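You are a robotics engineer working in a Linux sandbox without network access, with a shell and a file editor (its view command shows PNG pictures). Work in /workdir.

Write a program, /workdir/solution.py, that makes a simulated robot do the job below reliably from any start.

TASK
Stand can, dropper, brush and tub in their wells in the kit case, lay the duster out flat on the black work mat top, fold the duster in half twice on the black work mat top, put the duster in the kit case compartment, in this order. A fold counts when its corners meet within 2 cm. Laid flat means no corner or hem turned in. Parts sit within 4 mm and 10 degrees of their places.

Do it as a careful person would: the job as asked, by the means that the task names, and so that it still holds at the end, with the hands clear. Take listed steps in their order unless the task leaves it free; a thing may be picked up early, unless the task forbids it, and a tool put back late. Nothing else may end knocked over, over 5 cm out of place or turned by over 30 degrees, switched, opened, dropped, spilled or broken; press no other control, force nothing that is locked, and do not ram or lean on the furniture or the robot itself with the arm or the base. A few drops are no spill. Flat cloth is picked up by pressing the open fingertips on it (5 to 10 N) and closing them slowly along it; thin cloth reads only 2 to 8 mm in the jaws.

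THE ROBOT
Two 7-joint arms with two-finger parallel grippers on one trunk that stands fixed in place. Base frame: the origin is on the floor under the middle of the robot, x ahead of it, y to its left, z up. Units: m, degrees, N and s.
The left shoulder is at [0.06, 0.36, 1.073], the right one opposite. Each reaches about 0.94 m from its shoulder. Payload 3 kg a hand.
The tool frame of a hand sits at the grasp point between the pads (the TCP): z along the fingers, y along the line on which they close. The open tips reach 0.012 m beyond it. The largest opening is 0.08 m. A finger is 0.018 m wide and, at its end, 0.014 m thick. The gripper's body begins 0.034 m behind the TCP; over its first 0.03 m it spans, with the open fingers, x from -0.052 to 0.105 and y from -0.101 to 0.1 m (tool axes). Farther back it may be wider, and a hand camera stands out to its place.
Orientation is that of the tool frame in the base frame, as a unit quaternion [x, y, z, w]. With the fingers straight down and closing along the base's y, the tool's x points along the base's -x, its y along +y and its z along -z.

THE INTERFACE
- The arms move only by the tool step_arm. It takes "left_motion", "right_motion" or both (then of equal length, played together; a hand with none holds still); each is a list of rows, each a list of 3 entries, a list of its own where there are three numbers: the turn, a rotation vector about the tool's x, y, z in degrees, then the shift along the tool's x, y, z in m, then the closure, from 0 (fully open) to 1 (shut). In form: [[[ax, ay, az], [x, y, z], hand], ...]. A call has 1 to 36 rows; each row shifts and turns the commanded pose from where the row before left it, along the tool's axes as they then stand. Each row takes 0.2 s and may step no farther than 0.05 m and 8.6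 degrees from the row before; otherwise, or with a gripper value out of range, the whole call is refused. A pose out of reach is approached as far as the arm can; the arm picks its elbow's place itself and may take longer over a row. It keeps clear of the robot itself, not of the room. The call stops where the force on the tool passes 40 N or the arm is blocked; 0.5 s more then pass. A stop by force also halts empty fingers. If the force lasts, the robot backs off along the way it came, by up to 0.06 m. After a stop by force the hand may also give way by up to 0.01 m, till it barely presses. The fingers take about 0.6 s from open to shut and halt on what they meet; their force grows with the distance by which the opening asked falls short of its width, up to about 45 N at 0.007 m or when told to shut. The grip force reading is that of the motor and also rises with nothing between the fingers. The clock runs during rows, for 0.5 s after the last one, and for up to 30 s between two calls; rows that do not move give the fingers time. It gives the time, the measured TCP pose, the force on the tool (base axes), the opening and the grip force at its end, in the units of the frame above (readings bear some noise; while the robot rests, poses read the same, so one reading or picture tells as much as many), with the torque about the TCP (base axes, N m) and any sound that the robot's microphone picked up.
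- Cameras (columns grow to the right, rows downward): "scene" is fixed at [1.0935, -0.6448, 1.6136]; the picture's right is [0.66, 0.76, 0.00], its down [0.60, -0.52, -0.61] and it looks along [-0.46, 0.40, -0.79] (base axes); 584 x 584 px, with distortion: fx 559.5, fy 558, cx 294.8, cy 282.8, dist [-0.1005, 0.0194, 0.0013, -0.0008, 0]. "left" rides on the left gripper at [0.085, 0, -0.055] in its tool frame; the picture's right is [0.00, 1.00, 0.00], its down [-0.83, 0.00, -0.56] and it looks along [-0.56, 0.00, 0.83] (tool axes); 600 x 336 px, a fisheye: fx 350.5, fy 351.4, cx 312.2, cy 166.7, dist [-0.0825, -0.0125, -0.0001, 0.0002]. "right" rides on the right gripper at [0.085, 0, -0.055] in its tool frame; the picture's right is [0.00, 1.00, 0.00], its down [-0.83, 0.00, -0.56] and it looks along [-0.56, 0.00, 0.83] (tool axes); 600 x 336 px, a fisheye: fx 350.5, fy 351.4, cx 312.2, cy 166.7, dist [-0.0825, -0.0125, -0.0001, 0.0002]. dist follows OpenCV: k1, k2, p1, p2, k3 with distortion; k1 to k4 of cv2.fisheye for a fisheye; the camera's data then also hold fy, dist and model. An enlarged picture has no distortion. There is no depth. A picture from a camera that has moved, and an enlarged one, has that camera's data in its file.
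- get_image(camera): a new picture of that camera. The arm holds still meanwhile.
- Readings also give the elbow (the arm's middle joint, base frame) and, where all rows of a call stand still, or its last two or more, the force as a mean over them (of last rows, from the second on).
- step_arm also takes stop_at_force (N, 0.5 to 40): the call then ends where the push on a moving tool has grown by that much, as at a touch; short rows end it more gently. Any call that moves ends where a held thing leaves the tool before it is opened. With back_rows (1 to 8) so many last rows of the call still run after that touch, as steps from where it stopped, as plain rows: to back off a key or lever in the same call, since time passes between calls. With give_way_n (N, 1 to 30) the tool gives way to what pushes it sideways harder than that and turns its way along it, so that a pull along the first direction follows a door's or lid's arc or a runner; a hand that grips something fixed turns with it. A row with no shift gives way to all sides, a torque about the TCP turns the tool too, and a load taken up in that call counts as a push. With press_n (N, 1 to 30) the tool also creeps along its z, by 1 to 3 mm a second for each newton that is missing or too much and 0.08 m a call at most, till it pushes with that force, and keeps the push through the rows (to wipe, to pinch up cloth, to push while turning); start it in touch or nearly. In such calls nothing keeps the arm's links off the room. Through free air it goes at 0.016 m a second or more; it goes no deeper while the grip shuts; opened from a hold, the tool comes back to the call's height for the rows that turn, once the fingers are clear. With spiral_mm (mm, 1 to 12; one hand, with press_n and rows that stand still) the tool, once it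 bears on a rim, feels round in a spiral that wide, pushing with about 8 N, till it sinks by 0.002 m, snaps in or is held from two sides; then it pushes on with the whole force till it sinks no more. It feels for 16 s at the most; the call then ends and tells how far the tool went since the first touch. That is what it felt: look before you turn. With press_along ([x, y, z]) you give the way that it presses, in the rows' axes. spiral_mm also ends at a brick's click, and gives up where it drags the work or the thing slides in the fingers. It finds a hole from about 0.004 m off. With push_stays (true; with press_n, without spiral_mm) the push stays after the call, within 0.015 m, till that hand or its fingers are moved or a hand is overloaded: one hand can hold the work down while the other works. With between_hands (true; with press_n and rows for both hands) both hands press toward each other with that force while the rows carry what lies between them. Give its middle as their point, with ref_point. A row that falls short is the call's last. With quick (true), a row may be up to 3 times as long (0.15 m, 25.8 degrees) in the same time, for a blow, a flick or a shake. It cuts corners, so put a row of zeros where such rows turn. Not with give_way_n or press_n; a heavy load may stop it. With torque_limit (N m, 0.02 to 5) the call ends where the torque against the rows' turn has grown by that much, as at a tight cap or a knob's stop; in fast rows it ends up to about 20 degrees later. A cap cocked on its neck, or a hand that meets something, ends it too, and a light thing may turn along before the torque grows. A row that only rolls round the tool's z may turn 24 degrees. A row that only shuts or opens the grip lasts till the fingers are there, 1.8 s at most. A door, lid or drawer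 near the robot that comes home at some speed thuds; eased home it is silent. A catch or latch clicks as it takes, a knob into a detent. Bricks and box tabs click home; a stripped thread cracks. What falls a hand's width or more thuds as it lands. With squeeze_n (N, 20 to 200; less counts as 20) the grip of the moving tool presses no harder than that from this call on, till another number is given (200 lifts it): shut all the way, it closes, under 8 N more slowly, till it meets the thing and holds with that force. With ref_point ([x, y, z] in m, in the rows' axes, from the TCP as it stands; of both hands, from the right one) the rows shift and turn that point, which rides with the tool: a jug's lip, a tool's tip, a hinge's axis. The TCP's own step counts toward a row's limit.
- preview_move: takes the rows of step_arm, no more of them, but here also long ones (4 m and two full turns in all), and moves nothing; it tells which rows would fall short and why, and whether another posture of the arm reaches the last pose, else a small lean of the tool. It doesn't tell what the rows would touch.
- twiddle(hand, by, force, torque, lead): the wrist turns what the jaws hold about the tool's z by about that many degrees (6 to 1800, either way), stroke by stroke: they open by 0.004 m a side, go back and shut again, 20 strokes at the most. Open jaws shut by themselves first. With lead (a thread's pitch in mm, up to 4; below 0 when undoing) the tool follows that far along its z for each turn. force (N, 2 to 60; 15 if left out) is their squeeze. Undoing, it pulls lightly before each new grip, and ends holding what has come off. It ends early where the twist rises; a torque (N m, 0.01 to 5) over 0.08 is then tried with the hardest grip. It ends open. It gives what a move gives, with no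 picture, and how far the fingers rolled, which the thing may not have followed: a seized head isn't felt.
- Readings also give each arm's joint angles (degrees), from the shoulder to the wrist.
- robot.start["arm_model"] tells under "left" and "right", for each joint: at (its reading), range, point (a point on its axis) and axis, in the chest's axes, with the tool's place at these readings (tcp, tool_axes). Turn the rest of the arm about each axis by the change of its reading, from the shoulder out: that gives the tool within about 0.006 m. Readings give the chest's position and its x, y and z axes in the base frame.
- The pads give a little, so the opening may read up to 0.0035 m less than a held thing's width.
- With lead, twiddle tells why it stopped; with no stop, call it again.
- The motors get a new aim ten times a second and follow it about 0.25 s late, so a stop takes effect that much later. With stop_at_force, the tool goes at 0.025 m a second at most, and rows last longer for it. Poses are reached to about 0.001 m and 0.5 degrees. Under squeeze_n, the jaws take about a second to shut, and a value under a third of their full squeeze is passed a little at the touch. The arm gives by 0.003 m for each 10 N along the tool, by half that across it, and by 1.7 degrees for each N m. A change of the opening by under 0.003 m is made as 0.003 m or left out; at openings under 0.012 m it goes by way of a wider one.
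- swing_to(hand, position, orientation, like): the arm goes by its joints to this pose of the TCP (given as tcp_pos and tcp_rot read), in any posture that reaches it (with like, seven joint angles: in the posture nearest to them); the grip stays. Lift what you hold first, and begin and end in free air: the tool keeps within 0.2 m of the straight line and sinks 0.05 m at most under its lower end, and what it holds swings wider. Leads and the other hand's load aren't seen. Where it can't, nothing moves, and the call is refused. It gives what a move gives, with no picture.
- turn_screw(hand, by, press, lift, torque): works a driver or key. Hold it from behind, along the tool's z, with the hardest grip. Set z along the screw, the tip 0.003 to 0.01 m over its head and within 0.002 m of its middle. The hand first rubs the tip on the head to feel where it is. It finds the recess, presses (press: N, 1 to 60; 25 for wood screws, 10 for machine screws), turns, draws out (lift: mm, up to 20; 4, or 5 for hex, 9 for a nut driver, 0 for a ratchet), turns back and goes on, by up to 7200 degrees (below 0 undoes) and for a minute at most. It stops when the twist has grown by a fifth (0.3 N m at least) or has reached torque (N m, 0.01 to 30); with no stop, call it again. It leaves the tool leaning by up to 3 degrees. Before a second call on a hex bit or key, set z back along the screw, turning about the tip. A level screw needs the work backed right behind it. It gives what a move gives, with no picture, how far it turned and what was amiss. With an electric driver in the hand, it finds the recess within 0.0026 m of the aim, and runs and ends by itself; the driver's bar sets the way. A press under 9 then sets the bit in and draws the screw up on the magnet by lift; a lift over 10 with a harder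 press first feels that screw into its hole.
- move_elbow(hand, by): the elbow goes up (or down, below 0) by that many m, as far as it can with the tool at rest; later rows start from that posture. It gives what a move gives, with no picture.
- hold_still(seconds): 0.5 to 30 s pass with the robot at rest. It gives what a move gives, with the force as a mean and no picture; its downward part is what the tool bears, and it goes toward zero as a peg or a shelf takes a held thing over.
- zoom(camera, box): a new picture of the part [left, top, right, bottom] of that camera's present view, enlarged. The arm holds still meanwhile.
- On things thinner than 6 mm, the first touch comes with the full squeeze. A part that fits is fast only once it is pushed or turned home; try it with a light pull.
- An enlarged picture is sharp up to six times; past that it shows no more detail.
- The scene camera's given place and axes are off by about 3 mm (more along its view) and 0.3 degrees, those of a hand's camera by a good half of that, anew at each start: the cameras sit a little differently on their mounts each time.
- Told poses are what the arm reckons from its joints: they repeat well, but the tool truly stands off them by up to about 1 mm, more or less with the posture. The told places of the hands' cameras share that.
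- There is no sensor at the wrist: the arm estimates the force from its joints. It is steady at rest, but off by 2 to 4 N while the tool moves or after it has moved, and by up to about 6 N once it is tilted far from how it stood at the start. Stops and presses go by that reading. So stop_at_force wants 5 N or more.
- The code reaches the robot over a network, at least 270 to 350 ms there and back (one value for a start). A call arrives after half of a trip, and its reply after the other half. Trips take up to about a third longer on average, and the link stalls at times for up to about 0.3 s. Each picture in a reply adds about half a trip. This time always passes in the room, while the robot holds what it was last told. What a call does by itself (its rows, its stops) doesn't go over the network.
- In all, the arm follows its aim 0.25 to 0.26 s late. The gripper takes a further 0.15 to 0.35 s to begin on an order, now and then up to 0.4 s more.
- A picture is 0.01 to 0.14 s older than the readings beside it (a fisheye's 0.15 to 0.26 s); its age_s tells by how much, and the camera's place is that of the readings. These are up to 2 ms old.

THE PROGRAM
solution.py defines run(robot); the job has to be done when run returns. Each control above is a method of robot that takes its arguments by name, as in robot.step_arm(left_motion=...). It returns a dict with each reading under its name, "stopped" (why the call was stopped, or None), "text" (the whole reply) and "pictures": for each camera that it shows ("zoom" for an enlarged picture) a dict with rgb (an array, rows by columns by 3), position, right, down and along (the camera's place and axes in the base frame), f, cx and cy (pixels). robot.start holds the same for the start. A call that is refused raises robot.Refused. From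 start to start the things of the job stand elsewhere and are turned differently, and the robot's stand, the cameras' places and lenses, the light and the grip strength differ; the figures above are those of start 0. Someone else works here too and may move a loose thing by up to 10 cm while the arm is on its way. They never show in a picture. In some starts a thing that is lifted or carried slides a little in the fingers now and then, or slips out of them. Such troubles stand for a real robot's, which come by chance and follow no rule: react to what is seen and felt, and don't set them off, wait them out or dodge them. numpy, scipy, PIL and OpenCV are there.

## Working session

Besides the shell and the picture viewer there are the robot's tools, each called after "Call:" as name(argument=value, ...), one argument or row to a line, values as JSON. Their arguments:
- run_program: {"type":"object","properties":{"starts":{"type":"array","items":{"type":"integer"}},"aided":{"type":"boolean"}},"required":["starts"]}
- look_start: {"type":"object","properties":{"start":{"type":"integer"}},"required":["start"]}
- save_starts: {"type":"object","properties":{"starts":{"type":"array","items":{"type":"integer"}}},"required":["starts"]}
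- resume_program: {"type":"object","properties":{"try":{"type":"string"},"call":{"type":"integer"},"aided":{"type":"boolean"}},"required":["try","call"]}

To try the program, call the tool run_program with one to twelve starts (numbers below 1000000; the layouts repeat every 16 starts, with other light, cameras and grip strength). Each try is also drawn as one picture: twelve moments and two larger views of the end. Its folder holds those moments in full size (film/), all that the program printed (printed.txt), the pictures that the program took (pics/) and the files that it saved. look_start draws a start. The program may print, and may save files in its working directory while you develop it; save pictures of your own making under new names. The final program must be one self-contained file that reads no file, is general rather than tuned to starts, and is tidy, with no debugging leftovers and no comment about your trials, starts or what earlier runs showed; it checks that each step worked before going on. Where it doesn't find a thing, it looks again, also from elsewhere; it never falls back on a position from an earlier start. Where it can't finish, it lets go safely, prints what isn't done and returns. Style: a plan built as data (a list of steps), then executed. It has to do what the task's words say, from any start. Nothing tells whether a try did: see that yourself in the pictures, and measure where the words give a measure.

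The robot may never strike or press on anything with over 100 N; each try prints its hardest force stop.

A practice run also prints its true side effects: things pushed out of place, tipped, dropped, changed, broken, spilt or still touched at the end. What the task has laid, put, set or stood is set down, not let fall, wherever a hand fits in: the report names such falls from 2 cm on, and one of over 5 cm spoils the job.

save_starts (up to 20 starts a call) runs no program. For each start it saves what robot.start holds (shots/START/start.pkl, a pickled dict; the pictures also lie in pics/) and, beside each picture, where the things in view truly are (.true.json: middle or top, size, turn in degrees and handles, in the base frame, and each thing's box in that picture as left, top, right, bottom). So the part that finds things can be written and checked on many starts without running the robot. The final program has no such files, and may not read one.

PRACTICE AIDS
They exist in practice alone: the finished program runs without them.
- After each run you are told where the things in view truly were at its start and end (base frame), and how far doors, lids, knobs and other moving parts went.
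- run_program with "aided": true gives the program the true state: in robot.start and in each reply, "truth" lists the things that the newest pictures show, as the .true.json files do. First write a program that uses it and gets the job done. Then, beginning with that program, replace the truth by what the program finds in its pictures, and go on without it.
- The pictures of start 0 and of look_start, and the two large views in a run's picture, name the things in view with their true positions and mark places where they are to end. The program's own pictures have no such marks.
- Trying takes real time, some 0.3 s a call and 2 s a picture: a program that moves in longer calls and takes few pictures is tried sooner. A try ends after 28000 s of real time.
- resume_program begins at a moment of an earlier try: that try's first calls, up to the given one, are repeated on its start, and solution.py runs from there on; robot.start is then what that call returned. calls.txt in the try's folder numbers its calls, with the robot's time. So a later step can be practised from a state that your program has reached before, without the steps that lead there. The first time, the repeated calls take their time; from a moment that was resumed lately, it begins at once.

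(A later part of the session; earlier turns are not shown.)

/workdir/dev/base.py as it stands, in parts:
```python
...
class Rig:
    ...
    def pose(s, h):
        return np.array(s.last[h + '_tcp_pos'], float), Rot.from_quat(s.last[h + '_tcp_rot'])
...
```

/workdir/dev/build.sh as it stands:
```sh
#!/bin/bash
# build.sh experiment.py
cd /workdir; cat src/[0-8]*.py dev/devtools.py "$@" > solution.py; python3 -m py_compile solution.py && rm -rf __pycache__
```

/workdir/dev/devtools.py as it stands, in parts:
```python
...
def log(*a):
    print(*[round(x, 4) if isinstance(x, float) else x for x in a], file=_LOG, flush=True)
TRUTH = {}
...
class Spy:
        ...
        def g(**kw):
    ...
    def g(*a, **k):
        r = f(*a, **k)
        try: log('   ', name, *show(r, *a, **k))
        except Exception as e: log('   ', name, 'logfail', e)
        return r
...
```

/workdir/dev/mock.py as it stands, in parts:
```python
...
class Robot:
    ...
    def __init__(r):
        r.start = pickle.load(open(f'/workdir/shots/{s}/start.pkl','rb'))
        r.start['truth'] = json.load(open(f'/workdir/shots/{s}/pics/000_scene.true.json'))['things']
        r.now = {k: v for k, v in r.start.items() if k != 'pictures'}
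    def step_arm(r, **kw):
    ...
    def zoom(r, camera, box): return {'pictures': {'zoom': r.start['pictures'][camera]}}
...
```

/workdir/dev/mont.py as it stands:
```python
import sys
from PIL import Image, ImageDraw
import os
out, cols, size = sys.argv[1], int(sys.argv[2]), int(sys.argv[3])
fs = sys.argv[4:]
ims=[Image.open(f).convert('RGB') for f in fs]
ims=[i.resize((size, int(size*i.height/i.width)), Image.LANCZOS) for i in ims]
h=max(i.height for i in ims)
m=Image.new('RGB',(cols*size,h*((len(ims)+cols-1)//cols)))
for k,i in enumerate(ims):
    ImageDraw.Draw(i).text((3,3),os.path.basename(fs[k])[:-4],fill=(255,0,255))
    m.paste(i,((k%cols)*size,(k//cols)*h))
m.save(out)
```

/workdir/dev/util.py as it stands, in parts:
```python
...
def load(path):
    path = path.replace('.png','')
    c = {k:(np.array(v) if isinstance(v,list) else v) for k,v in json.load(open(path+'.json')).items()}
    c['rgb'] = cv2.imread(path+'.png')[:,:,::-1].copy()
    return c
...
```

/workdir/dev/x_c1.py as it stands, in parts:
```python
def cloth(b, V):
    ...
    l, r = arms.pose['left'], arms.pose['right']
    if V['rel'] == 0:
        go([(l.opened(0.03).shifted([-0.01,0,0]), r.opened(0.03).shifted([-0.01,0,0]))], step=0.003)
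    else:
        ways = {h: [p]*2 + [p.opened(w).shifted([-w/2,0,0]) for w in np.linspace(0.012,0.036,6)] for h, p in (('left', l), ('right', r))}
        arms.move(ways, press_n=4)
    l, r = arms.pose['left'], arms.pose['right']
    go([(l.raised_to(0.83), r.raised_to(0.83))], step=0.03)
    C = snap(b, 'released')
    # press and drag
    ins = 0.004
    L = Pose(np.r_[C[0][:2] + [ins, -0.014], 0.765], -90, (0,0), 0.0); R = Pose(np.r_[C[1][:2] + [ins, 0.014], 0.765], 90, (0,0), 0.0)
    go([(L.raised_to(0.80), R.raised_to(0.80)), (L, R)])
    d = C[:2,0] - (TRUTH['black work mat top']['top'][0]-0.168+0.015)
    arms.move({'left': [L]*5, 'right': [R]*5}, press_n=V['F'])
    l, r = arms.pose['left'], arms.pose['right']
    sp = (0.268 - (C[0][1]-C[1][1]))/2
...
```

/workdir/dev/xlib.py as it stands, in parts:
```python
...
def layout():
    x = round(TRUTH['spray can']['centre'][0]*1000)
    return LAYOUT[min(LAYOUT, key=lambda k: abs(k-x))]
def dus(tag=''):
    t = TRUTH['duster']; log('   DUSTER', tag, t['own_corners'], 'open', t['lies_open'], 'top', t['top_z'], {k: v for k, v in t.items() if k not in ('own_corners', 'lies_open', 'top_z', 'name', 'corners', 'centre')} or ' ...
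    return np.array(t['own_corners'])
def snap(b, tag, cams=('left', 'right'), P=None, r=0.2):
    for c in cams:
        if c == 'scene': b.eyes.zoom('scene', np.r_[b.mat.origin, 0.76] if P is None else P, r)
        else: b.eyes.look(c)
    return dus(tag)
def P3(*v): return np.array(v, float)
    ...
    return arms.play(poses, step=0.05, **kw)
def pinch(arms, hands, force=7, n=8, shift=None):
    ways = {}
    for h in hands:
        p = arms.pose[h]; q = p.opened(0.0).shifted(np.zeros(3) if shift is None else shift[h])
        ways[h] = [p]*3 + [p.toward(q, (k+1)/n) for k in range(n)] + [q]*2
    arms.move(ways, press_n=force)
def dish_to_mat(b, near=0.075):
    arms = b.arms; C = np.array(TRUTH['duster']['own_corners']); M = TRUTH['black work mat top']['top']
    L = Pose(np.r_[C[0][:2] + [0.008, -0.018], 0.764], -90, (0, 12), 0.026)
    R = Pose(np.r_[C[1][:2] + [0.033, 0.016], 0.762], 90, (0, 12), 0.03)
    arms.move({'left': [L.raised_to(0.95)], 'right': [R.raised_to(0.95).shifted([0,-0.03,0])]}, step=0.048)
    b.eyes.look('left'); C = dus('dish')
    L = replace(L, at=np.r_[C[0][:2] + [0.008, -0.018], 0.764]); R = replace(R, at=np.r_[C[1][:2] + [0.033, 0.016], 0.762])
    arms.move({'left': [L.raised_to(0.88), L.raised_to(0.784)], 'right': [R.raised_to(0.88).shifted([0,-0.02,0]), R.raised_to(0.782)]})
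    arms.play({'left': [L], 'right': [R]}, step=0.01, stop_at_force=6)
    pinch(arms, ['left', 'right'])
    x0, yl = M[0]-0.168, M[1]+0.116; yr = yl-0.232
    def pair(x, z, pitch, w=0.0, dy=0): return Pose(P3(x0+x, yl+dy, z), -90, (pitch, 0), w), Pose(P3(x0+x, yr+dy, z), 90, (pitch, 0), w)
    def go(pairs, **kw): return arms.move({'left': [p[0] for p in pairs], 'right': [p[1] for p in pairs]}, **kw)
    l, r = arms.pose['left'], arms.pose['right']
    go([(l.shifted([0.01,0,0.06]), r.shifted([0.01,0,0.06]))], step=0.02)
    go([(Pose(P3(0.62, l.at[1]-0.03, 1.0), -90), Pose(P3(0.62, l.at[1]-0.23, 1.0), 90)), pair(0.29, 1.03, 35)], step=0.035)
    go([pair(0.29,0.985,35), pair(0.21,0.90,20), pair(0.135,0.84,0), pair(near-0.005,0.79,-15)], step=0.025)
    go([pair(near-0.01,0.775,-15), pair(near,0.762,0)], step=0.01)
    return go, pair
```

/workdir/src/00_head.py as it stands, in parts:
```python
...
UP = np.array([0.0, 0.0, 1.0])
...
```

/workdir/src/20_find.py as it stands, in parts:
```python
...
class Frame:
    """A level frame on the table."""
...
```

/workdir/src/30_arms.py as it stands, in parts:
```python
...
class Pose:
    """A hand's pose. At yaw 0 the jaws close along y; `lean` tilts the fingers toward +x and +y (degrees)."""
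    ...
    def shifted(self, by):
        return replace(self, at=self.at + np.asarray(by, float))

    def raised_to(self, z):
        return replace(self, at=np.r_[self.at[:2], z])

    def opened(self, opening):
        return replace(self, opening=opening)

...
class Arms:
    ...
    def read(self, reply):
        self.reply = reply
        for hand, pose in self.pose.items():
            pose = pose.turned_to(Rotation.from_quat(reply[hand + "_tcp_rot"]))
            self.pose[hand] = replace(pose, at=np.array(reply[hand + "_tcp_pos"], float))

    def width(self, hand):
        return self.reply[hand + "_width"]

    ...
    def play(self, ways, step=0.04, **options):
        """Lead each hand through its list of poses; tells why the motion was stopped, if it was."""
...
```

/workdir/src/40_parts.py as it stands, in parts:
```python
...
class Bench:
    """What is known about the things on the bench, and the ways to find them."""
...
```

View /tmp/a.png

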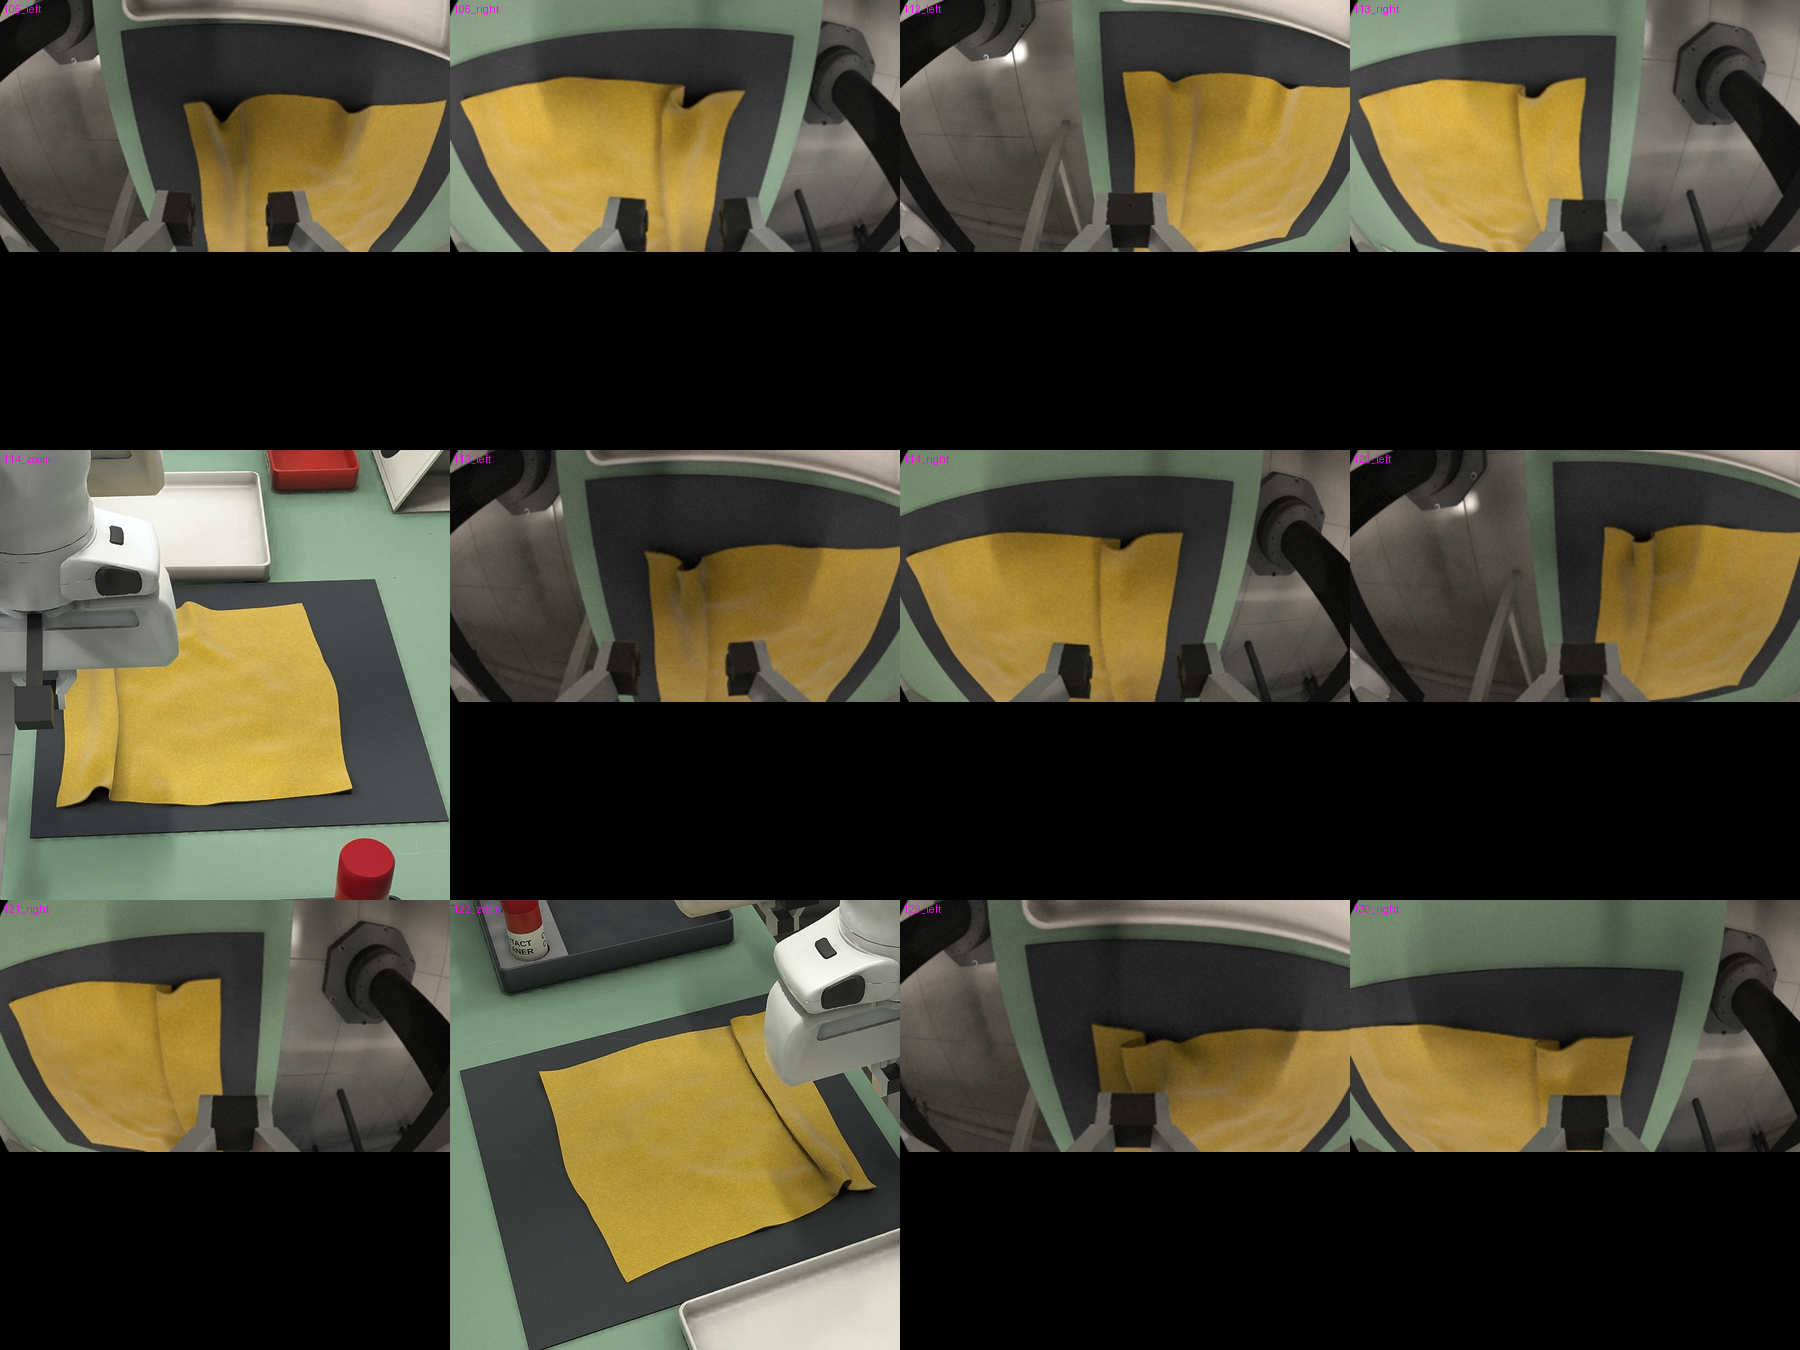

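```bash
cd /workdir; python3 - <<'E'
import pickle
print([float(pickle.load(open(f'shots/{s}/start.pkl','rb'))['pictures']['scene']['f']) for s in range(16)])
p='dev/xlib.py'; s=open(p).read()
a=s.index("def pinch("); b=s.index("def dish_to_mat")
s=s[:a]+'''def pinch(arms, hands, force=7, shift=None):
    ways = {}
    n = max(int((arms.pose[h].opening - 0.008) / 0.0045) for h in hands)
    for h in hands:
        p = arms.pose[h]; m = int((p.opening - 0.008) / 0.0045)
        ws = [p.opening]*(4 + n - m) + list(np.linspace(p.opening, 0.008, m + 1)[1:]) + [0, 0]
        ways[h] = [p.opened(w).shifted(np.zeros(3) if shift is None else shift[h] * (p.opening - w) / 2) for w in ws]
    return arms.play(ways, press_n=force)
def up(arms, z, **kw): arms.play({h: [p.raised_to(z)] for h, p in arms.pose.items()}, **kw)
def drag(b, C, D, z=0.7535):
    ways = {}
    for h, c, d, s in (('left', C[0], D[0], -1), ('right', C[1], D[1], 1)):
        p = Pose(np.r_[c[:2] + [0.006, s*0.012], z], s*90, (0,0), 0.0)
        ways[h] = [p.raised_to(0.80), p.raised_to(0.77), p.raised_to(0.76), p, p] + [p.shifted(np.r_[d[:2], 0]*k/5) for k in range(1, 6)] + [p.shifted(np.r_[d[:2], 0])]
    b.arms.play(ways)
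    up(b.arms, 0.85)
def square(b, C, extra=0.003):
    mid = (C[2][1] + C[3][1]) / 2
    return [P3(min(C[3][0] - 0.266 - extra, C[0][0]), mid + 0.134, 0) - C[0], P3(min(C[2][0] - 0.266 - extra, C[1][0]), mid - 0.134, 0) - C[1]]
def corner_grips(C, d, gap, lap, lean=0, side=0.010):
    a = np.radians(d); G = {}
    for h, c, s in (('left', C[0], -1), ('right', C[1], 1)):
        inward = P3(np.cos(a), s*np.sin(a), 0)
        sd = {0: P3(0, s*side, 0), 90: P3(side, 0, 0), 45: P3(0,0,0)}[d]
        G[h] = Pose(np.r_[c[:2], 0.7575] + sd + inward*(lap+gap/2), {0: s*90, 45: -s*45, 90: 0}[d], lean*inward[:2], gap)
    return G
def fresh(b):
    for f in ('case', 'mat'): setattr(b, f, Frame(np.array(TRUTH['black work mat top']['top'][:2]), 0))
F0 = %r
def group(robot):
    return int(abs(robot.start['pictures']['scene']['f'] - F0[layout()]) > 0.01)
''' % [float(pickle.load(open(f'shots/{k}/start.pkl','rb'))['pictures']['scene']['f']) for k in range(16)] + s[b:]
s=s.replace("[0.033, 0.016], 0.762], 90, (0, 12), 0.03)","[0.034, 0.016], 0.762], 90, (0, 12), 0.035)").replace("C[1][:2] + [0.033, 0.016], 0.762])","C[1][:2] + [0.035, 0.016], 0.762])")
s=s.replace("    return go, pair","""    arms.play({h: [p.opened(0.03).shifted([-0.01,0,0])] for h, p in arms.pose.items()}, step=0.003)
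    up(arms, 0.85)
    return snap(b, 'released', ('right',))""")
open(p,'w').write(s)
E
cat > dev/x_c2.py <<'E'
TR = {(4,0): [(0,0.02,0.005,0),(0,0.03,-0.002,0),(0,0.03,0.005,0),(0,0.04,-0.002,0)],
      (4,1): [(90,0.02,0.005,0),(90,0.03,-0.002,0),(90,0.03,0.005,0),(90,0.04,-0.002,0)],
      (8,0): [(45,0.03,0,0),(45,0.03,0.008,0),(45,0.04,0,0),(45,0.04,0.008,0)],
      (8,1): [(0,0.02,-0.002,5),(0,0.03,-0.002,5),(45,0.03,0,5),(90,0.03,-0.002,5)]}
def run(robot):
    b = Bench(Spy(robot)); arms = b.arms; fresh(b)
    trials = TR[layout(), group(robot)]
    try:
        C = dish_to_mat(b, 0.11)
        for t in trials:
            log('=====', t)
            drag(b, C, square(b, C))
            C = snap(b, 'dragged', ('right',))
            G = corner_grips(C, *t)
            arms.play({h: [g.raised_to(0.80), g.raised_to(0.77), g] for h, g in G.items()})
            pinch(arms, ['left', 'right'])
            base = dict(arms.pose)
            arms.play({h: [p.shifted([0.012,0,0.045])] for h, p in base.items()}, step=0.02)
            for h in G: b.eyes.zoom(h, arms.pose[h].at - 0.025*UP, 0.045)
            C = dus('lifted')
            print(t, [arms.width(h) for h in G], C[:2, 2])
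            arms.play({h: [p.raised_to(0.764)] for h, p in base.items()}, step=0.02)
            arms.play({h: [p.raised_to(0.764).opened(0.03), p.raised_to(0.83).opened(0.03)] for h, p in base.items()})
            C = snap(b, 'released', ('right',))
    except Exception as e:
        log(traceback.format_exc()); print('FAIL', repr(e))
E
dev/build.sh dev/xlib.py dev/x_c2.py; python3 dev/mock.py 4
```

```text
[559.5, 512.4, 515.4, 471.2, 498.4, 717.9, 553.0, 416.1, 553.6, 522.0, 675.0, 435.9, 475.6, 443.7, 708.1, 487.0]
(0, 0.02, 0.005, 0) [0.003, 0.003] [0.746 0.745]
(0, 0.03, -0.002, 0) [0.003, 0.003] [0.746 0.745]
(0, 0.03, 0.005, 0) [0.003, 0.003] [0.746 0.745]
(0, 0.04, -0.002, 0) [0.003, 0.003] [0.746 0.745]
```

Call:
run_program(
  starts=[4,20,8,24],
  aided=true,
)

```text
start 4: the program ran to its end; ended at 109 s after 56 calls; force stops 0; side effects: none; picture: runs/011_start4/film.png
truly, at the start (base frame, m): spray can middle [0.896, -0.428, 0.794], turned 105.0 degrees; oil dropper middle [0.709, -0.367, 0.777], turned 77.0 degrees; dusting brush middle [0.78, -0.343, 0.785], turned 126.0 degrees; swab tub middle [0.847, -0.353, 0.779], turned 93.0 degrees; duster middle [0.672, 0.145, 0.756], its own corners [[0.592, 0.24, 0.746], [0.564, 0.058, 0.745], [0.774, 0.051, 0.745], [0.784, 0.231, 0.745]], 54% lying open; black work mat top top [0.73, -0.145, 0.742], turned -90.0 degrees; kit case compartment top [0.675, -0.517, 0.744], turned -90.0 degrees; kit case middle [0.71, -0.517, 0.757], turned -90.0 degrees; rag dish middle [0.674, 0.145, 0.751], turned -92.0 degrees; new battery middle [0.62, 0.288, 0.771], turned -82.0 degrees; thick lens middle [0.718, 0.36, 0.85], turned -90.0 degrees; reflector cup middle [0.718, 0.36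, 0.833], turned -90.0 degrees; lantern head middle [0.718, 0.36, 0.825], turned -90.0 degrees; light puck middle [0.718, 0.36, 0.826], turned -90.0 degrees
truly, at the end (base frame, m): spray can middle [0.896, -0.428, 0.794], turned 105.0 degrees; oil dropper middle [0.709, -0.367, 0.777], turned 77.0 degrees; dusting brush middle [0.78, -0.343, 0.785], turned 126.0 degrees; swab tub middle [0.847, -0.353, 0.779], turned 93.0 degrees; duster middle [0.628, -0.104, 0.739], its own corners [[0.525, 0.002, 0.673], [0.535, -0.25, 0.728], [0.775, -0.214, 0.746], [0.725, 0.047, 0.741]], 87% lying open; black work mat top top [0.73, -0.145, 0.742], turned -90.0 degrees; kit case compartment top [0.675, -0.517, 0.744], turned -90.0 degrees; rag dish middle [0.674, 0.145, 0.751], turned -92.0 degrees; new battery middle [0.62, 0.288, 0.771], turned -82.0 degrees; kit case middle [0.71, -0.517, 0.757], turned -90.0 degrees; reflector cup middle [0.718, 0.36, 0.833], turned -90.0 degrees; lantern head middle [0.718, 0.36, 0.825], turned -90.0 degrees; light puck middle [0.718, 0.36, 0.826], turned -90.0 degrees; thick lens middle [0.718, 0.36, 0.85], turned -90.0 degrees; lantern body middle [0.718, 0.36, 0.769], turned -90.0 degrees; scrap tray middle [0.862, 0.26, 0.755], turned -90.0 degrees
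(0, 0.02, 0.005, 0) [0.0, 0.0] [0.744 0.743]
(0, 0.03, -0.002, 0) [0.0019, 0.0017] [0.789 0.776]
(0, 0.03, 0.005, 0) [0.0024, 0.0017] [0.763 0.774]
(0, 0.04, -0.002, 0) [0.0, 0.0019] [0.671 0.778]

start 20: the program ran to its end; ended at 128 s after 56 calls; force stops 0; side effects: none; picture: runs/011_start20/film.png
truly, at the start (base frame, m): spray can middle [0.896, -0.428, 0.794], turned 105.0 degrees; oil dropper middle [0.709, -0.367, 0.777], turned 77.0 degrees; dusting brush middle [0.78, -0.343, 0.785], turned 126.0 degrees; swab tub middle [0.847, -0.353, 0.779], turned 93.0 degrees; duster middle [0.672, 0.145, 0.756], its own corners [[0.592, 0.24, 0.746], [0.564, 0.058, 0.745], [0.774, 0.051, 0.745], [0.784, 0.231, 0.745]], 54% lying open; black work mat top top [0.73, -0.145, 0.742], turned -90.0 degrees; kit case compartment top [0.675, -0.517, 0.744], turned -90.0 degrees; rag dish middle [0.674, 0.145, 0.751], turned -92.0 degrees; new battery middle [0.62, 0.288, 0.771], turned -82.0 degrees; sponge middle [0.2, -0.67, 0.776]
truly, at the end (base frame, m): spray can middle [0.896, -0.428, 0.794], turned 105.0 degrees; oil dropper middle [0.709, -0.367, 0.777], turned 77.0 degrees; dusting brush middle [0.78, -0.343, 0.785], turned 126.0 degrees; swab tub middle [0.847, -0.353, 0.779], turned 93.0 degrees; duster middle [0.596, -0.151, 0.727], its own corners [[0.542, -0.001, 0.664], [0.548, -0.25, 0.639], [0.685, -0.301, 0.746], [0.725, -0.037, 0.743]], 69% lying open; black work mat top top [0.73, -0.145, 0.742], turned -90.0 degrees; kit case compartment top [0.675, -0.517, 0.744], turned -90.0 degrees; rag dish middle [0.674, 0.145, 0.751], turned -92.0 degrees; new battery middle [0.62, 0.288, 0.771], turned -82.0 degrees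; kit case middle [0.71, -0.517, 0.757], turned -90.0 degrees; reflector cup middle [0.718, 0.36, 0.833], turned -90.0 degrees; lantern head middle [0.718, 0.36, 0.825], turned -90.0 degrees; thick lens middle [0.718, 0.36, 0.85], turned -90.0 degrees; lantern body middle [0.718, 0.36, 0.769], turned -90.0 degrees; scrap tray middle [0.862, 0.26, 0.755], turned -90.0 degrees
(90, 0.02, 0.005, 0) [0.0, 0.0] [0.743 0.743]
(90, 0.03, -0.002, 0) [0.0023, 0.0023] [0.774 0.782]
(90, 0.03, 0.005, 0) [0.0016, 0.0] [0.749 0.668]
(90, 0.04, -0.002, 0) [0.0022, 0.0076] [0.755 0.677]

start 8: the program ran to its end; ended at 145 s after 56 calls; force stops 0; side effects: none; picture: runs/011_start8/film.png
truly, at the start (base frame, m): spray can middle [0.843, -0.365, 0.794], turned -91.0 degrees; oil dropper middle [0.934, -0.328, 0.777], turned 92.0 degrees; dusting brush middle [0.694, -0.348, 0.785], turned 26.0 degrees; swab tub middle [0.785, -0.347, 0.779], turned -89.0 degrees; duster middle [0.676, 0.14, 0.756], its own corners [[0.595, 0.234, 0.746], [0.568, 0.053, 0.745], [0.778, 0.045, 0.745], [0.787, 0.226, 0.745]], 54% lying open; black work mat top top [0.73, -0.145, 0.742], turned -90.0 degrees; kit case compartment top [0.675, -0.517, 0.744], turned -90.0 degrees; rag dish middle [0.678, 0.139, 0.751], turned -92.0 degrees; new battery middle [0.62, 0.288, 0.771], turned -82.0 degrees; thick lens middle [0.718, 0.36, 0.85], turned -90.0 degrees; lantern head middle [0.718, 0.36, 0.825], turned -90.0 degrees; lantern body middle [0.718, 0.36, 0.769], turned -90.0 degrees
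truly, at the end (base frame, m): spray can middle [0.843, -0.365, 0.794], turned -91.0 degrees; oil dropper middle [0.934, -0.328, 0.777], turned 92.0 degrees; dusting brush middle [0.695, -0.348, 0.785], turned 26.0 degrees; swab tub middle [0.785, -0.347, 0.779], turned -89.0 degrees; duster middle [0.605, -0.124, 0.733], its own corners [[0.533, -0.041, 0.633], [0.538, -0.271, 0.742], [0.755, -0.214, 0.747], [0.675, 0.042, 0.742]], 76% lying open; black work mat top top [0.73, -0.145, 0.742], turned -90.0 degrees; kit case compartment top [0.675, -0.517, 0.744], turned -90.0 degrees; rag dish middle [0.678, 0.139, 0.751], turned -92.0 degrees; new battery middle [0.62, 0.288, 0.771], turned -82.0 degrees; kit case middle [0.71, -0.517, 0.757], turned -90.0 degrees; reflector cup middle [0.718, 0.36, 0.833], turned -90.0 degrees; lantern head middle [0.718, 0.36, 0.825], turned -90.0 degrees; thick lens middle [0.718, 0.36, 0.85], turned -90.0 degrees; lantern body middle [0.718, 0.36, 0.769], turned -90.0 degrees; scrap tray middle [0.862, 0.26, 0.755], turned -90.0 degrees
(45, 0.03, 0, 0) [0.0, 0.0022] [0.741 0.779]
(45, 0.03, 0.008, 0) [0.002, 0.0025] [0.775 0.778]
(45, 0.04, 0, 0) [0.0, 0.0022] [0.668 0.773]
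(45, 0.04, 0.008, 0) [0.0, 0.002] [0.634 0.745]

start 24: the program ran to its end; ended at 123 s after 56 calls; force stops 0; side effects: none; picture: runs/011_start24/film.png
truly, at the start (base frame, m): spray can middle [0.843, -0.365, 0.794], turned -91.0 degrees; oil dropper middle [0.934, -0.328, 0.777], turned 92.0 degrees; dusting brush middle [0.694, -0.348, 0.785], turned 26.0 degrees; swab tub middle [0.785, -0.347, 0.779], turned -89.0 degrees; duster middle [0.676, 0.14, 0.756], its own corners [[0.595, 0.234, 0.746], [0.568, 0.053, 0.745], [0.778, 0.045, 0.745], [0.787, 0.226, 0.745]], 54% lying open; black work mat top top [0.73, -0.145, 0.742], turned -90.0 degrees; kit case compartment top [0.675, -0.517, 0.744], turned -90.0 degrees; rag dish middle [0.678, 0.139, 0.751], turned -92.0 degrees; thick lens middle [0.718, 0.36, 0.85], turned -90.0 degrees; reflector cup middle [0.718, 0.36, 0.833], turned -90.0 degrees; new battery middle [0.62, 0.288, 0.771], turned -82.0 degrees; lantern head middle [0.718, 0.36, 0.825], turned -90.0 degrees; kit case middle [0.71, -0.517, 0.757], turned -90.0 degrees; lantern body middle [0.718, 0.36, 0.769], turned -90.0 degrees; scrap tray middle [0.862, 0.26, 0.755], turned -90.0 degrees
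truly, at the end (base frame, m): spray can middle [0.843, -0.365, 0.794], turned -91.0 degrees; oil dropper middle [0.934, -0.328, 0.777], turned 92.0 degrees; dusting brush middle [0.695, -0.348, 0.785], turned 26.0 degrees; swab tub middle [0.785, -0.347, 0.779], turned -89.0 degrees; duster middle [0.637, -0.094, 0.741], its own corners [[0.524, 0.021, 0.692], [0.531, -0.233, 0.722], [0.782, -0.209, 0.745], [0.744, 0.041, 0.741]], 92% lying open; black work mat top top [0.73, -0.145, 0.742], turned -90.0 degrees; kit case compartment top [0.675, -0.517, 0.744], turned -90.0 degrees; rag dish middle [0.678, 0.139, 0.751], turned -92.0 degrees; new battery middle [0.62, 0.288, 0.771], turned -82.0 degrees; kit case middle [0.71, -0.517, 0.757], turned -90.0 degrees; lantern head middle [0.718, 0.36, 0.825], turned -90.0 degrees; reflector cup middle [0.718, 0.36, 0.833], turned -90.0 degrees; thick lens middle [0.718, 0.36, 0.85], turned -90.0 degrees; lantern body middle [0.718, 0.36, 0.769], turned -90.0 degrees; scrap tray middle [0.862, 0.26, 0.755], turned -90.0 degrees
(0, 0.02, -0.002, 5) [0.0012, 0.0] [0.781 0.743]
(0, 0.03, -0.002, 5) [0.0025, 0.0] [0.786 0.743]
(45, 0.03, 0, 5) [0.0018, 0.0021] [0.778 0.777]
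(90, 0.03, -0.002, 5) [0.0013, 0.0018] [0.738 0.772]
```

```bash
cd /workdir; for d in runs/011_*; do echo $d; grep -E "STOP|DUSTER|=====|Error" $d/log.txt | cut -c1-150; done; python3 dev/mont.py /tmp/a.png 8 240 $(for s in 4 20 8 24; do ls runs/011_start$s/pics/*zoom.png; done)
```

```text
runs/011_start20
   DUSTER dish [[0.592, 0.24, 0.746], [0.564, 0.058, 0.745], [0.774, 0.051, 0.745], [0.784, 0.231, 0.745]] open 0.54 top 0.79 
   DUSTER released [[0.643, -0.015, 0.747], [0.64, -0.279, 0.743], [0.856, -0.271, 0.748], [0.834, -0.005, 0.743]] open 0.79 top 0.767 
===== (90, 0.02, 0.005, 0)
   DUSTER dragged [[0.566, -0.008, 0.743], [0.588, -0.272, 0.743], [0.806, -0.256, 0.747], [0.776, 0.01, 0.743]] open 0.82 top 0.763 
   DUSTER lifted [[0.566, -0.008, 0.743], [0.59, -0.27, 0.743], [0.806, -0.256, 0.748], [0.776, 0.01, 0.743]] open 0.81 top 0.764 
   DUSTER released [[0.564, -0.008, 0.743], [0.59, -0.27, 0.743], [0.806, -0.256, 0.748], [0.776, 0.01, 0.743]] open 0.82 top 0.763 
===== (90, 0.03, -0.002, 0)
   DUSTER dragged [[0.524, 0.005, 0.74], [0.537, -0.257, 0.74], [0.755, -0.282, 0.748], [0.781, -0.016, 0.743]] open 0.9 top 0.76 
   DUSTER lifted [[0.529, -0.01, 0.774], [0.549, -0.241, 0.782], [0.746, -0.285, 0.748], [0.778, -0.02, 0.743]] open 0.82 top 0.796 
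   DUSTER released [[0.519, -0.007, 0.714], [0.537, -0.258, 0.695], [0.755, -0.286, 0.749], [0.772, -0.02, 0.743]] open 0.92 top 0.75 
===== (90, 0.03, 0.005, 0)
   DUSTER dragged [[0.527, -0.012, 0.695], [0.542, -0.265, 0.678], [0.738, -0.295, 0.748], [0.757, -0.029, 0.743]] open 0.86 top 0.748 
   DUSTER lifted [[0.513, -0.004, 0.749], [0.544, -0.229, 0.668], [0.724, -0.289, 0.747], [0.745, -0.023, 0.743]] open 0.79 top 0.791 
   DUSTER released [[0.533, 0.003, 0.691], [0.539, -0.241, 0.667], [0.724, -0.289, 0.747], [0.748, -0.023, 0.743]] open 0.81 top 0.751 
===== (90, 0.04, -0.002, 0)
   DUSTER dragged [[0.533, -0.001, 0.675], [0.542, -0.251, 0.647], [0.704, -0.299, 0.747], [0.736, -0.034, 0.743]] open 0.75 top 0.747 
   DUSTER lifted [[0.544, 0.007, 0.755], [0.545, -0.241, 0.677], [0.688, -0.304, 0.745], [0.723, -0.039, 0.743]] open 0.67 top 0.798 
   DUSTER released [[0.533, -0.002, 0.664], [0.546, -0.25, 0.639], [0.685, -0.301, 0.746], [0.725, -0.037, 0.743]] open 0.7 top 0.761 
runs/011_start24
   DUSTER dish [[0.595, 0.234, 0.746], [0.568, 0.053, 0.745], [0.778, 0.045, 0.745], [0.787, 0.226, 0.745]] open 0.54 top 0.79 
   DUSTER released [[0.629, -0.014, 0.748], [0.625, -0.279, 0.743], [0.859, -0.273, 0.746], [0.839, -0.006, 0.743]] open 0.86 top 0.769 
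===== (0, 0.02, -0.002, 5)
   DUSTER dragged [[0.571, -0.008, 0.745], [0.59, -0.275, 0.743], [0.847, -0.247, 0.746], [0.809, 0.017, 0.743]] open 0.96 top 0.759 
   DUSTER lifted [[0.589, -0.008, 0.781], [0.577, -0.266, 0.743], [0.846, -0.246, 0.745], [0.806, 0.019, 0.743]] open 0.93 top 0.79 
   DUSTER released [[0.579, -0.01, 0.76], [0.58, -0.269, 0.743], [0.846, -0.246, 0.745], [0.806, 0.019, 0.743]] open 0.95 top 0.761 
===== (0, 0.03, -0.002, 5)
   DUSTER dragged [[0.524, 0.011, 0.747], [0.567, -0.249, 0.743], [0.819, -0.211, 0.746], [0.774, 0.039, 0.741]] open 0.96 top 0.755 
   DUSTER lifted [[0.551, 0.011, 0.786], [0.555, -0.243, 0.743], [0.812, -0.202, 0.745], [0.757, 0.04, 0.741]] open 0.91 top 0.793 
   DUSTER released [[0.521, 0.011, 0.71], [0.557, -0.247, 0.743], [0.812, -0.202, 0.746], [0.757, 0.04, 0.741]] open 0.96 top 0.761 
===== (45, 0.03, 0, 5)
   DUSTER dragged [[0.518, 0.013, 0.709], [0.548, -0.24, 0.741], [0.806, -0.205, 0.746], [0.757, 0.04, 0.741]] open 0.96 top 0.76 
   DUSTER lifted [[0.539, 0.011, 0.778], [0.567, -0.229, 0.777], [0.796, -0.2, 0.745], [0.748, 0.041, 0.741]] open 0.88 top 0.795 
   DUSTER released [[0.523, 0.013, 0.698], [0.539, -0.238, 0.74], [0.795, -0.201, 0.745], [0.748, 0.041, 0.741]] open 0.94 top 0.762 
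===== (90, 0.03, -0.002, 5)
   DUSTER dragged [[0.524, 0.018, 0.695], [0.526, -0.233, 0.734], [0.786, -0.206, 0.745], [0.748, 0.041, 0.741]] open 0.93 top 0.761 
   DUSTER lifted [[0.53, 0.026, 0.738], [0.545, -0.226, 0.772], [0.782, -0.208, 0.745], [0.745, 0.041, 0.741]] open 0.86 top 0.795 
   DUSTER released [[0.528, 0.022, 0.692], [0.531, -0.233, 0.722], [0.782, -0.209, 0.745], [0.744, 0.041, 0.741]] open 0.91 top 0.759 
runs/011_start4
   DUSTER dish [[0.592, 0.24, 0.746], [0.564, 0.058, 0.745], [0.774, 0.051, 0.745], [0.784, 0.231, 0.745]] open 0.54 top 0.79 
   DUSTER released [[0.633, -0.015, 0.746], [0.63, -0.28, 0.743], [0.859, -0.278, 0.749], [0.847, -0.013, 0.743]] open 0.86 top 0.771 
===== (0, 0.02, 0.005, 0)
   DUSTER dragged [[0.579, -0.011, 0.744], [0.589, -0.28, 0.743], [0.851, -0.256, 0.749], [0.816, 0.007, 0.743]] open 0.96 top 0.757 
#18 t=45.5 real=139 l3,r3 STOP row 3 (left hand): the held thing left the tool; the commanded pose is now the measured one  | l [0.6054, -0.0217, 0.79
   DUSTER lifted [[0.577, -0.012, 0.744], [0.588, -0.279, 0.743], [0.849, -0.253, 0.749], [0.809, 0.01, 0.743]] open 0.96 top 0.758 
   DUSTER released [[0.577, -0.012, 0.744], [0.588, -0.279, 0.743], [0.849, -0.253, 0.749], [0.809, 0.01, 0.743]] open 0.96 top 0.758 
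===== (0, 0.03, -0.002, 0)
   DUSTER dragged [[0.541, 0.009, 0.742], [0.57, -0.255, 0.743], [0.822, -0.224, 0.749], [0.778, 0.038, 0.742]] open 0.94 top 0.758 
   DUSTER lifted [[0.546, 0.009, 0.789], [0.583, -0.247, 0.776], [0.814, -0.21, 0.747], [0.753, 0.045, 0.741]] open 0.86 top 0.792 
   DUSTER released [[0.521, 0.003, 0.74], [0.56, -0.253, 0.75], [0.814, -0.21, 0.747], [0.753, 0.045, 0.741]] open 0.94 top 0.757 
===== (0, 0.03, 0.005, 0)
   DUSTER dragged [[0.52, 0.01, 0.738], [0.546, -0.242, 0.741], [0.805, -0.215, 0.747], [0.754, 0.045, 0.741]] open 0.93 top 0.756 
   DUSTER lifted [[0.535, 0.013, 0.763], [0.565, -0.231, 0.774], [0.799, -0.21, 0.747], [0.744, 0.046, 0.741]] open 0.86 top 0.795 
   DUSTER released [[0.521, 0.0, 0.694], [0.545, -0.247, 0.741], [0.799, -0.21, 0.747], [0.744, 0.046, 0.741]] open 0.94 top 0.754 
===== (0, 0.04, -0.002, 0)
   DUSTER dragged [[0.525, 0.007, 0.692], [0.53, -0.243, 0.737], [0.789, -0.215, 0.747], [0.744, 0.046, 0.741]] open 0.93 top 0.751 
   DUSTER lifted [[0.532, -0.012, 0.671], [0.559, -0.245, 0.778], [0.775, -0.214, 0.746], [0.725, 0.047, 0.741]] open 0.84 top 0.791 
   DUSTER released [[0.525, 0.003, 0.673], [0.535, -0.25, 0.728], [0.775, -0.214, 0.746], [0.725, 0.047, 0.741]] open 0.87 top 0.754 
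runs/011_start8
   DUSTER dish [[0.595, 0.234, 0.746], [0.568, 0.053, 0.745], [0.778, 0.045, 0.745], [0.787, 0.226, 0.745]] open 0.54 top 0.79 
   DUSTER released [[0.65, -0.015, 0.744], [0.63, -0.279, 0.743], [0.848, -0.276, 0.748], [0.833, -0.009, 0.743]] open 0.78 top 0.773 
===== (45, 0.03, 0, 0)
   DUSTER dragged [[0.561, -0.013, 0.745], [0.579, -0.277, 0.743], [0.832, -0.209, 0.747], [0.734, 0.04, 0.743]] open 0.85 top 0.764 
   DUSTER lifted [[0.534, -0.041, 0.741], [0.598, -0.27, 0.779], [0.829, -0.208, 0.748], [0.727, 0.039, 0.743]] open 0.88 top 0.793 
   DUSTER released [[0.532, -0.039, 0.741], [0.576, -0.282, 0.743], [0.828, -0.21, 0.747], [0.726, 0.039, 0.743]] open 0.91 top 0.768 
===== (45, 0.03, 0.008, 0)
   DUSTER dragged [[0.519, -0.024, 0.739], [0.555, -0.252, 0.743], [0.814, -0.215, 0.748], [0.738, 0.041, 0.742]] open 0.9 top 0.765 
   DUSTER lifted [[0.545, -0.015, 0.775], [0.582, -0.247, 0.778], [0.807, -0.211, 0.747], [0.726, 0.042, 0.742]] open 0.81 top 0.803 
   DUSTER released [[0.533, -0.012, 0.741], [0.553, -0.265, 0.744], [0.807, -0.211, 0.747], [0.726, 0.042, 0.742]] open 0.9 top 0.767 
===== (45, 0.04, 0, 0)
   DUSTER dragged [[0.528, -0.014, 0.7], [0.535, -0.254, 0.743], [0.794, -0.215, 0.748], [0.732, 0.041, 0.741]] open 0.93 top 0.758 
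   DUSTER lifted [[0.513, -0.033, 0.668], [0.559, -0.249, 0.773], [0.778, -0.217, 0.748], [0.715, 0.042, 0.741]] open 0.88 top 0.795 
   DUSTER released [[0.535, -0.022, 0.668], [0.53, -0.266, 0.728], [0.778, -0.217, 0.748], [0.715, 0.042, 0.741]] open 0.88 top 0.752 
===== (45, 0.04, 0.008, 0)
   DUSTER dragged [[0.532, -0.011, 0.655], [0.539, -0.255, 0.709], [0.767, -0.21, 0.747], [0.709, 0.042, 0.741]] open 0.83 top 0.749 
   DUSTER lifted [[0.537, -0.056, 0.634], [0.561, -0.246, 0.745], [0.755, -0.214, 0.747], [0.675, 0.042, 0.742]] open 0.76 top 0.794 
   DUSTER released [[0.533, -0.041, 0.633], [0.538, -0.271, 0.742], [0.755, -0.214, 0.747], [0.675, 0.042, 0.742]] open 0.76 top 0.76 
```

View /tmp/a.png

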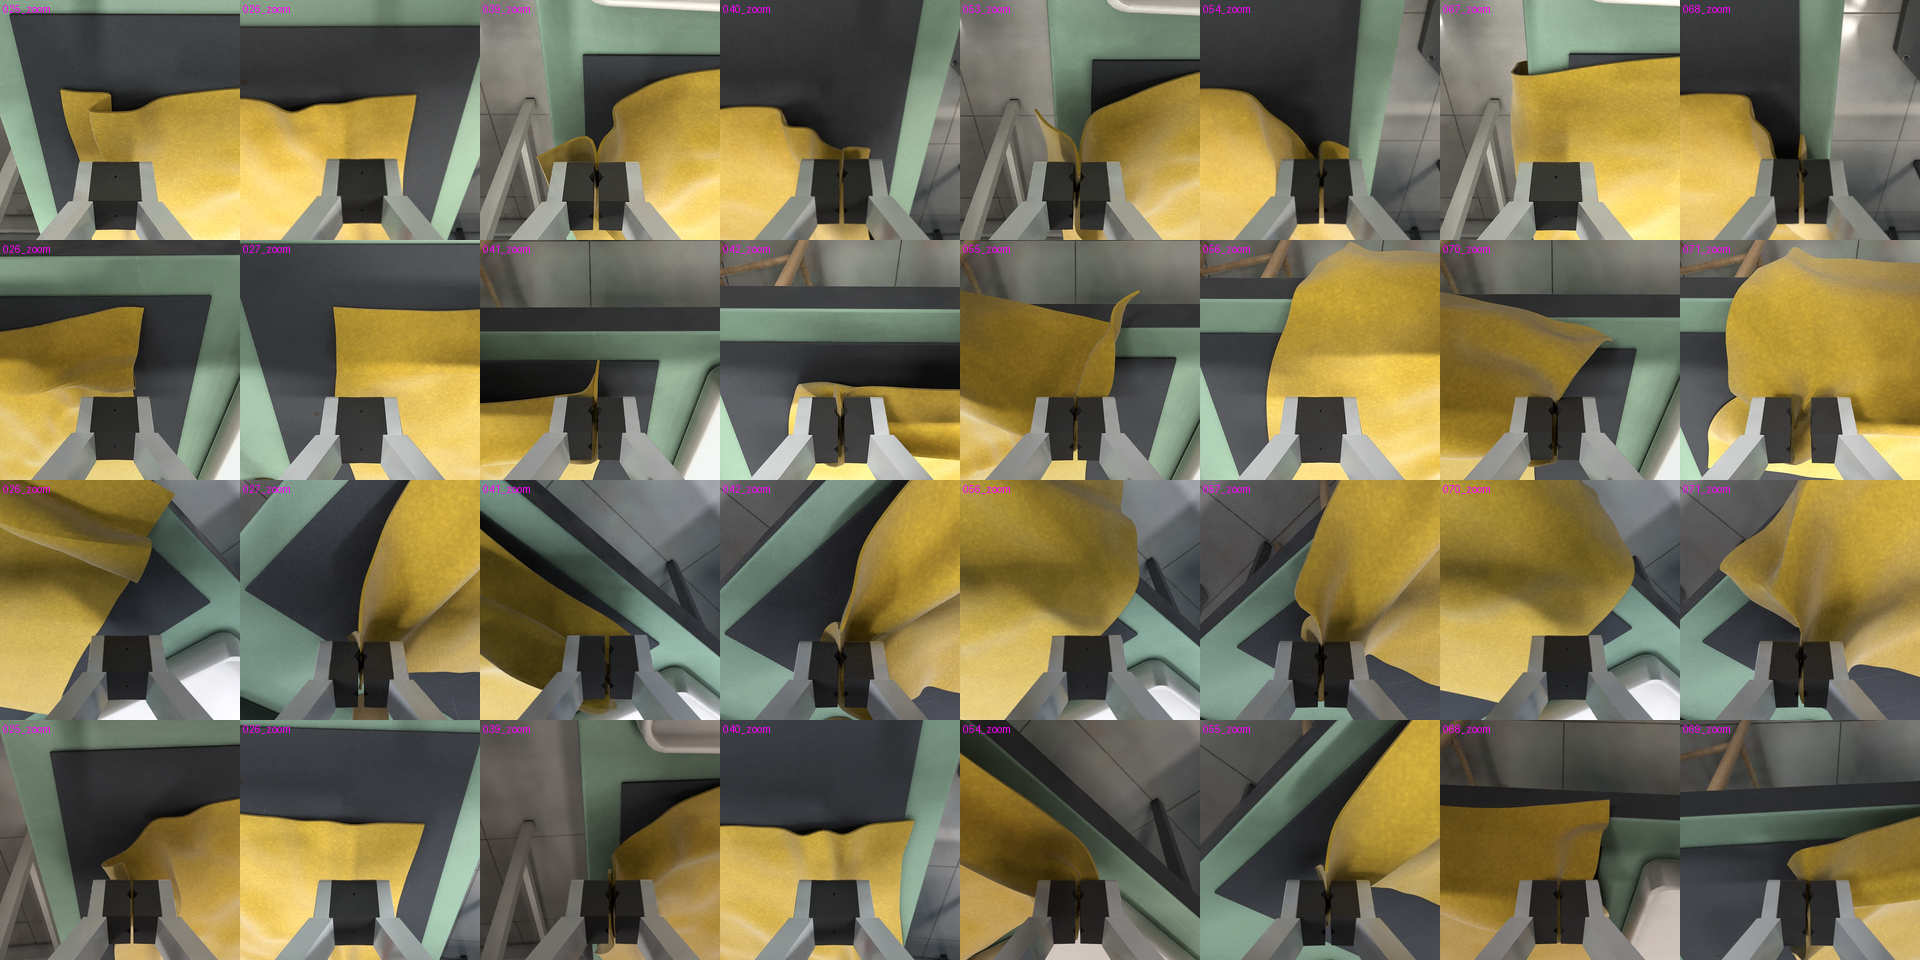

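```bash
cd /workdir; python3 dev/mont.py /tmp/a.png 3 600 $(for s in 20 8 24; do ls runs/011_start$s/pics/*right.png | grep -v /000 | head -3; done)
```

```text
(no output)
```

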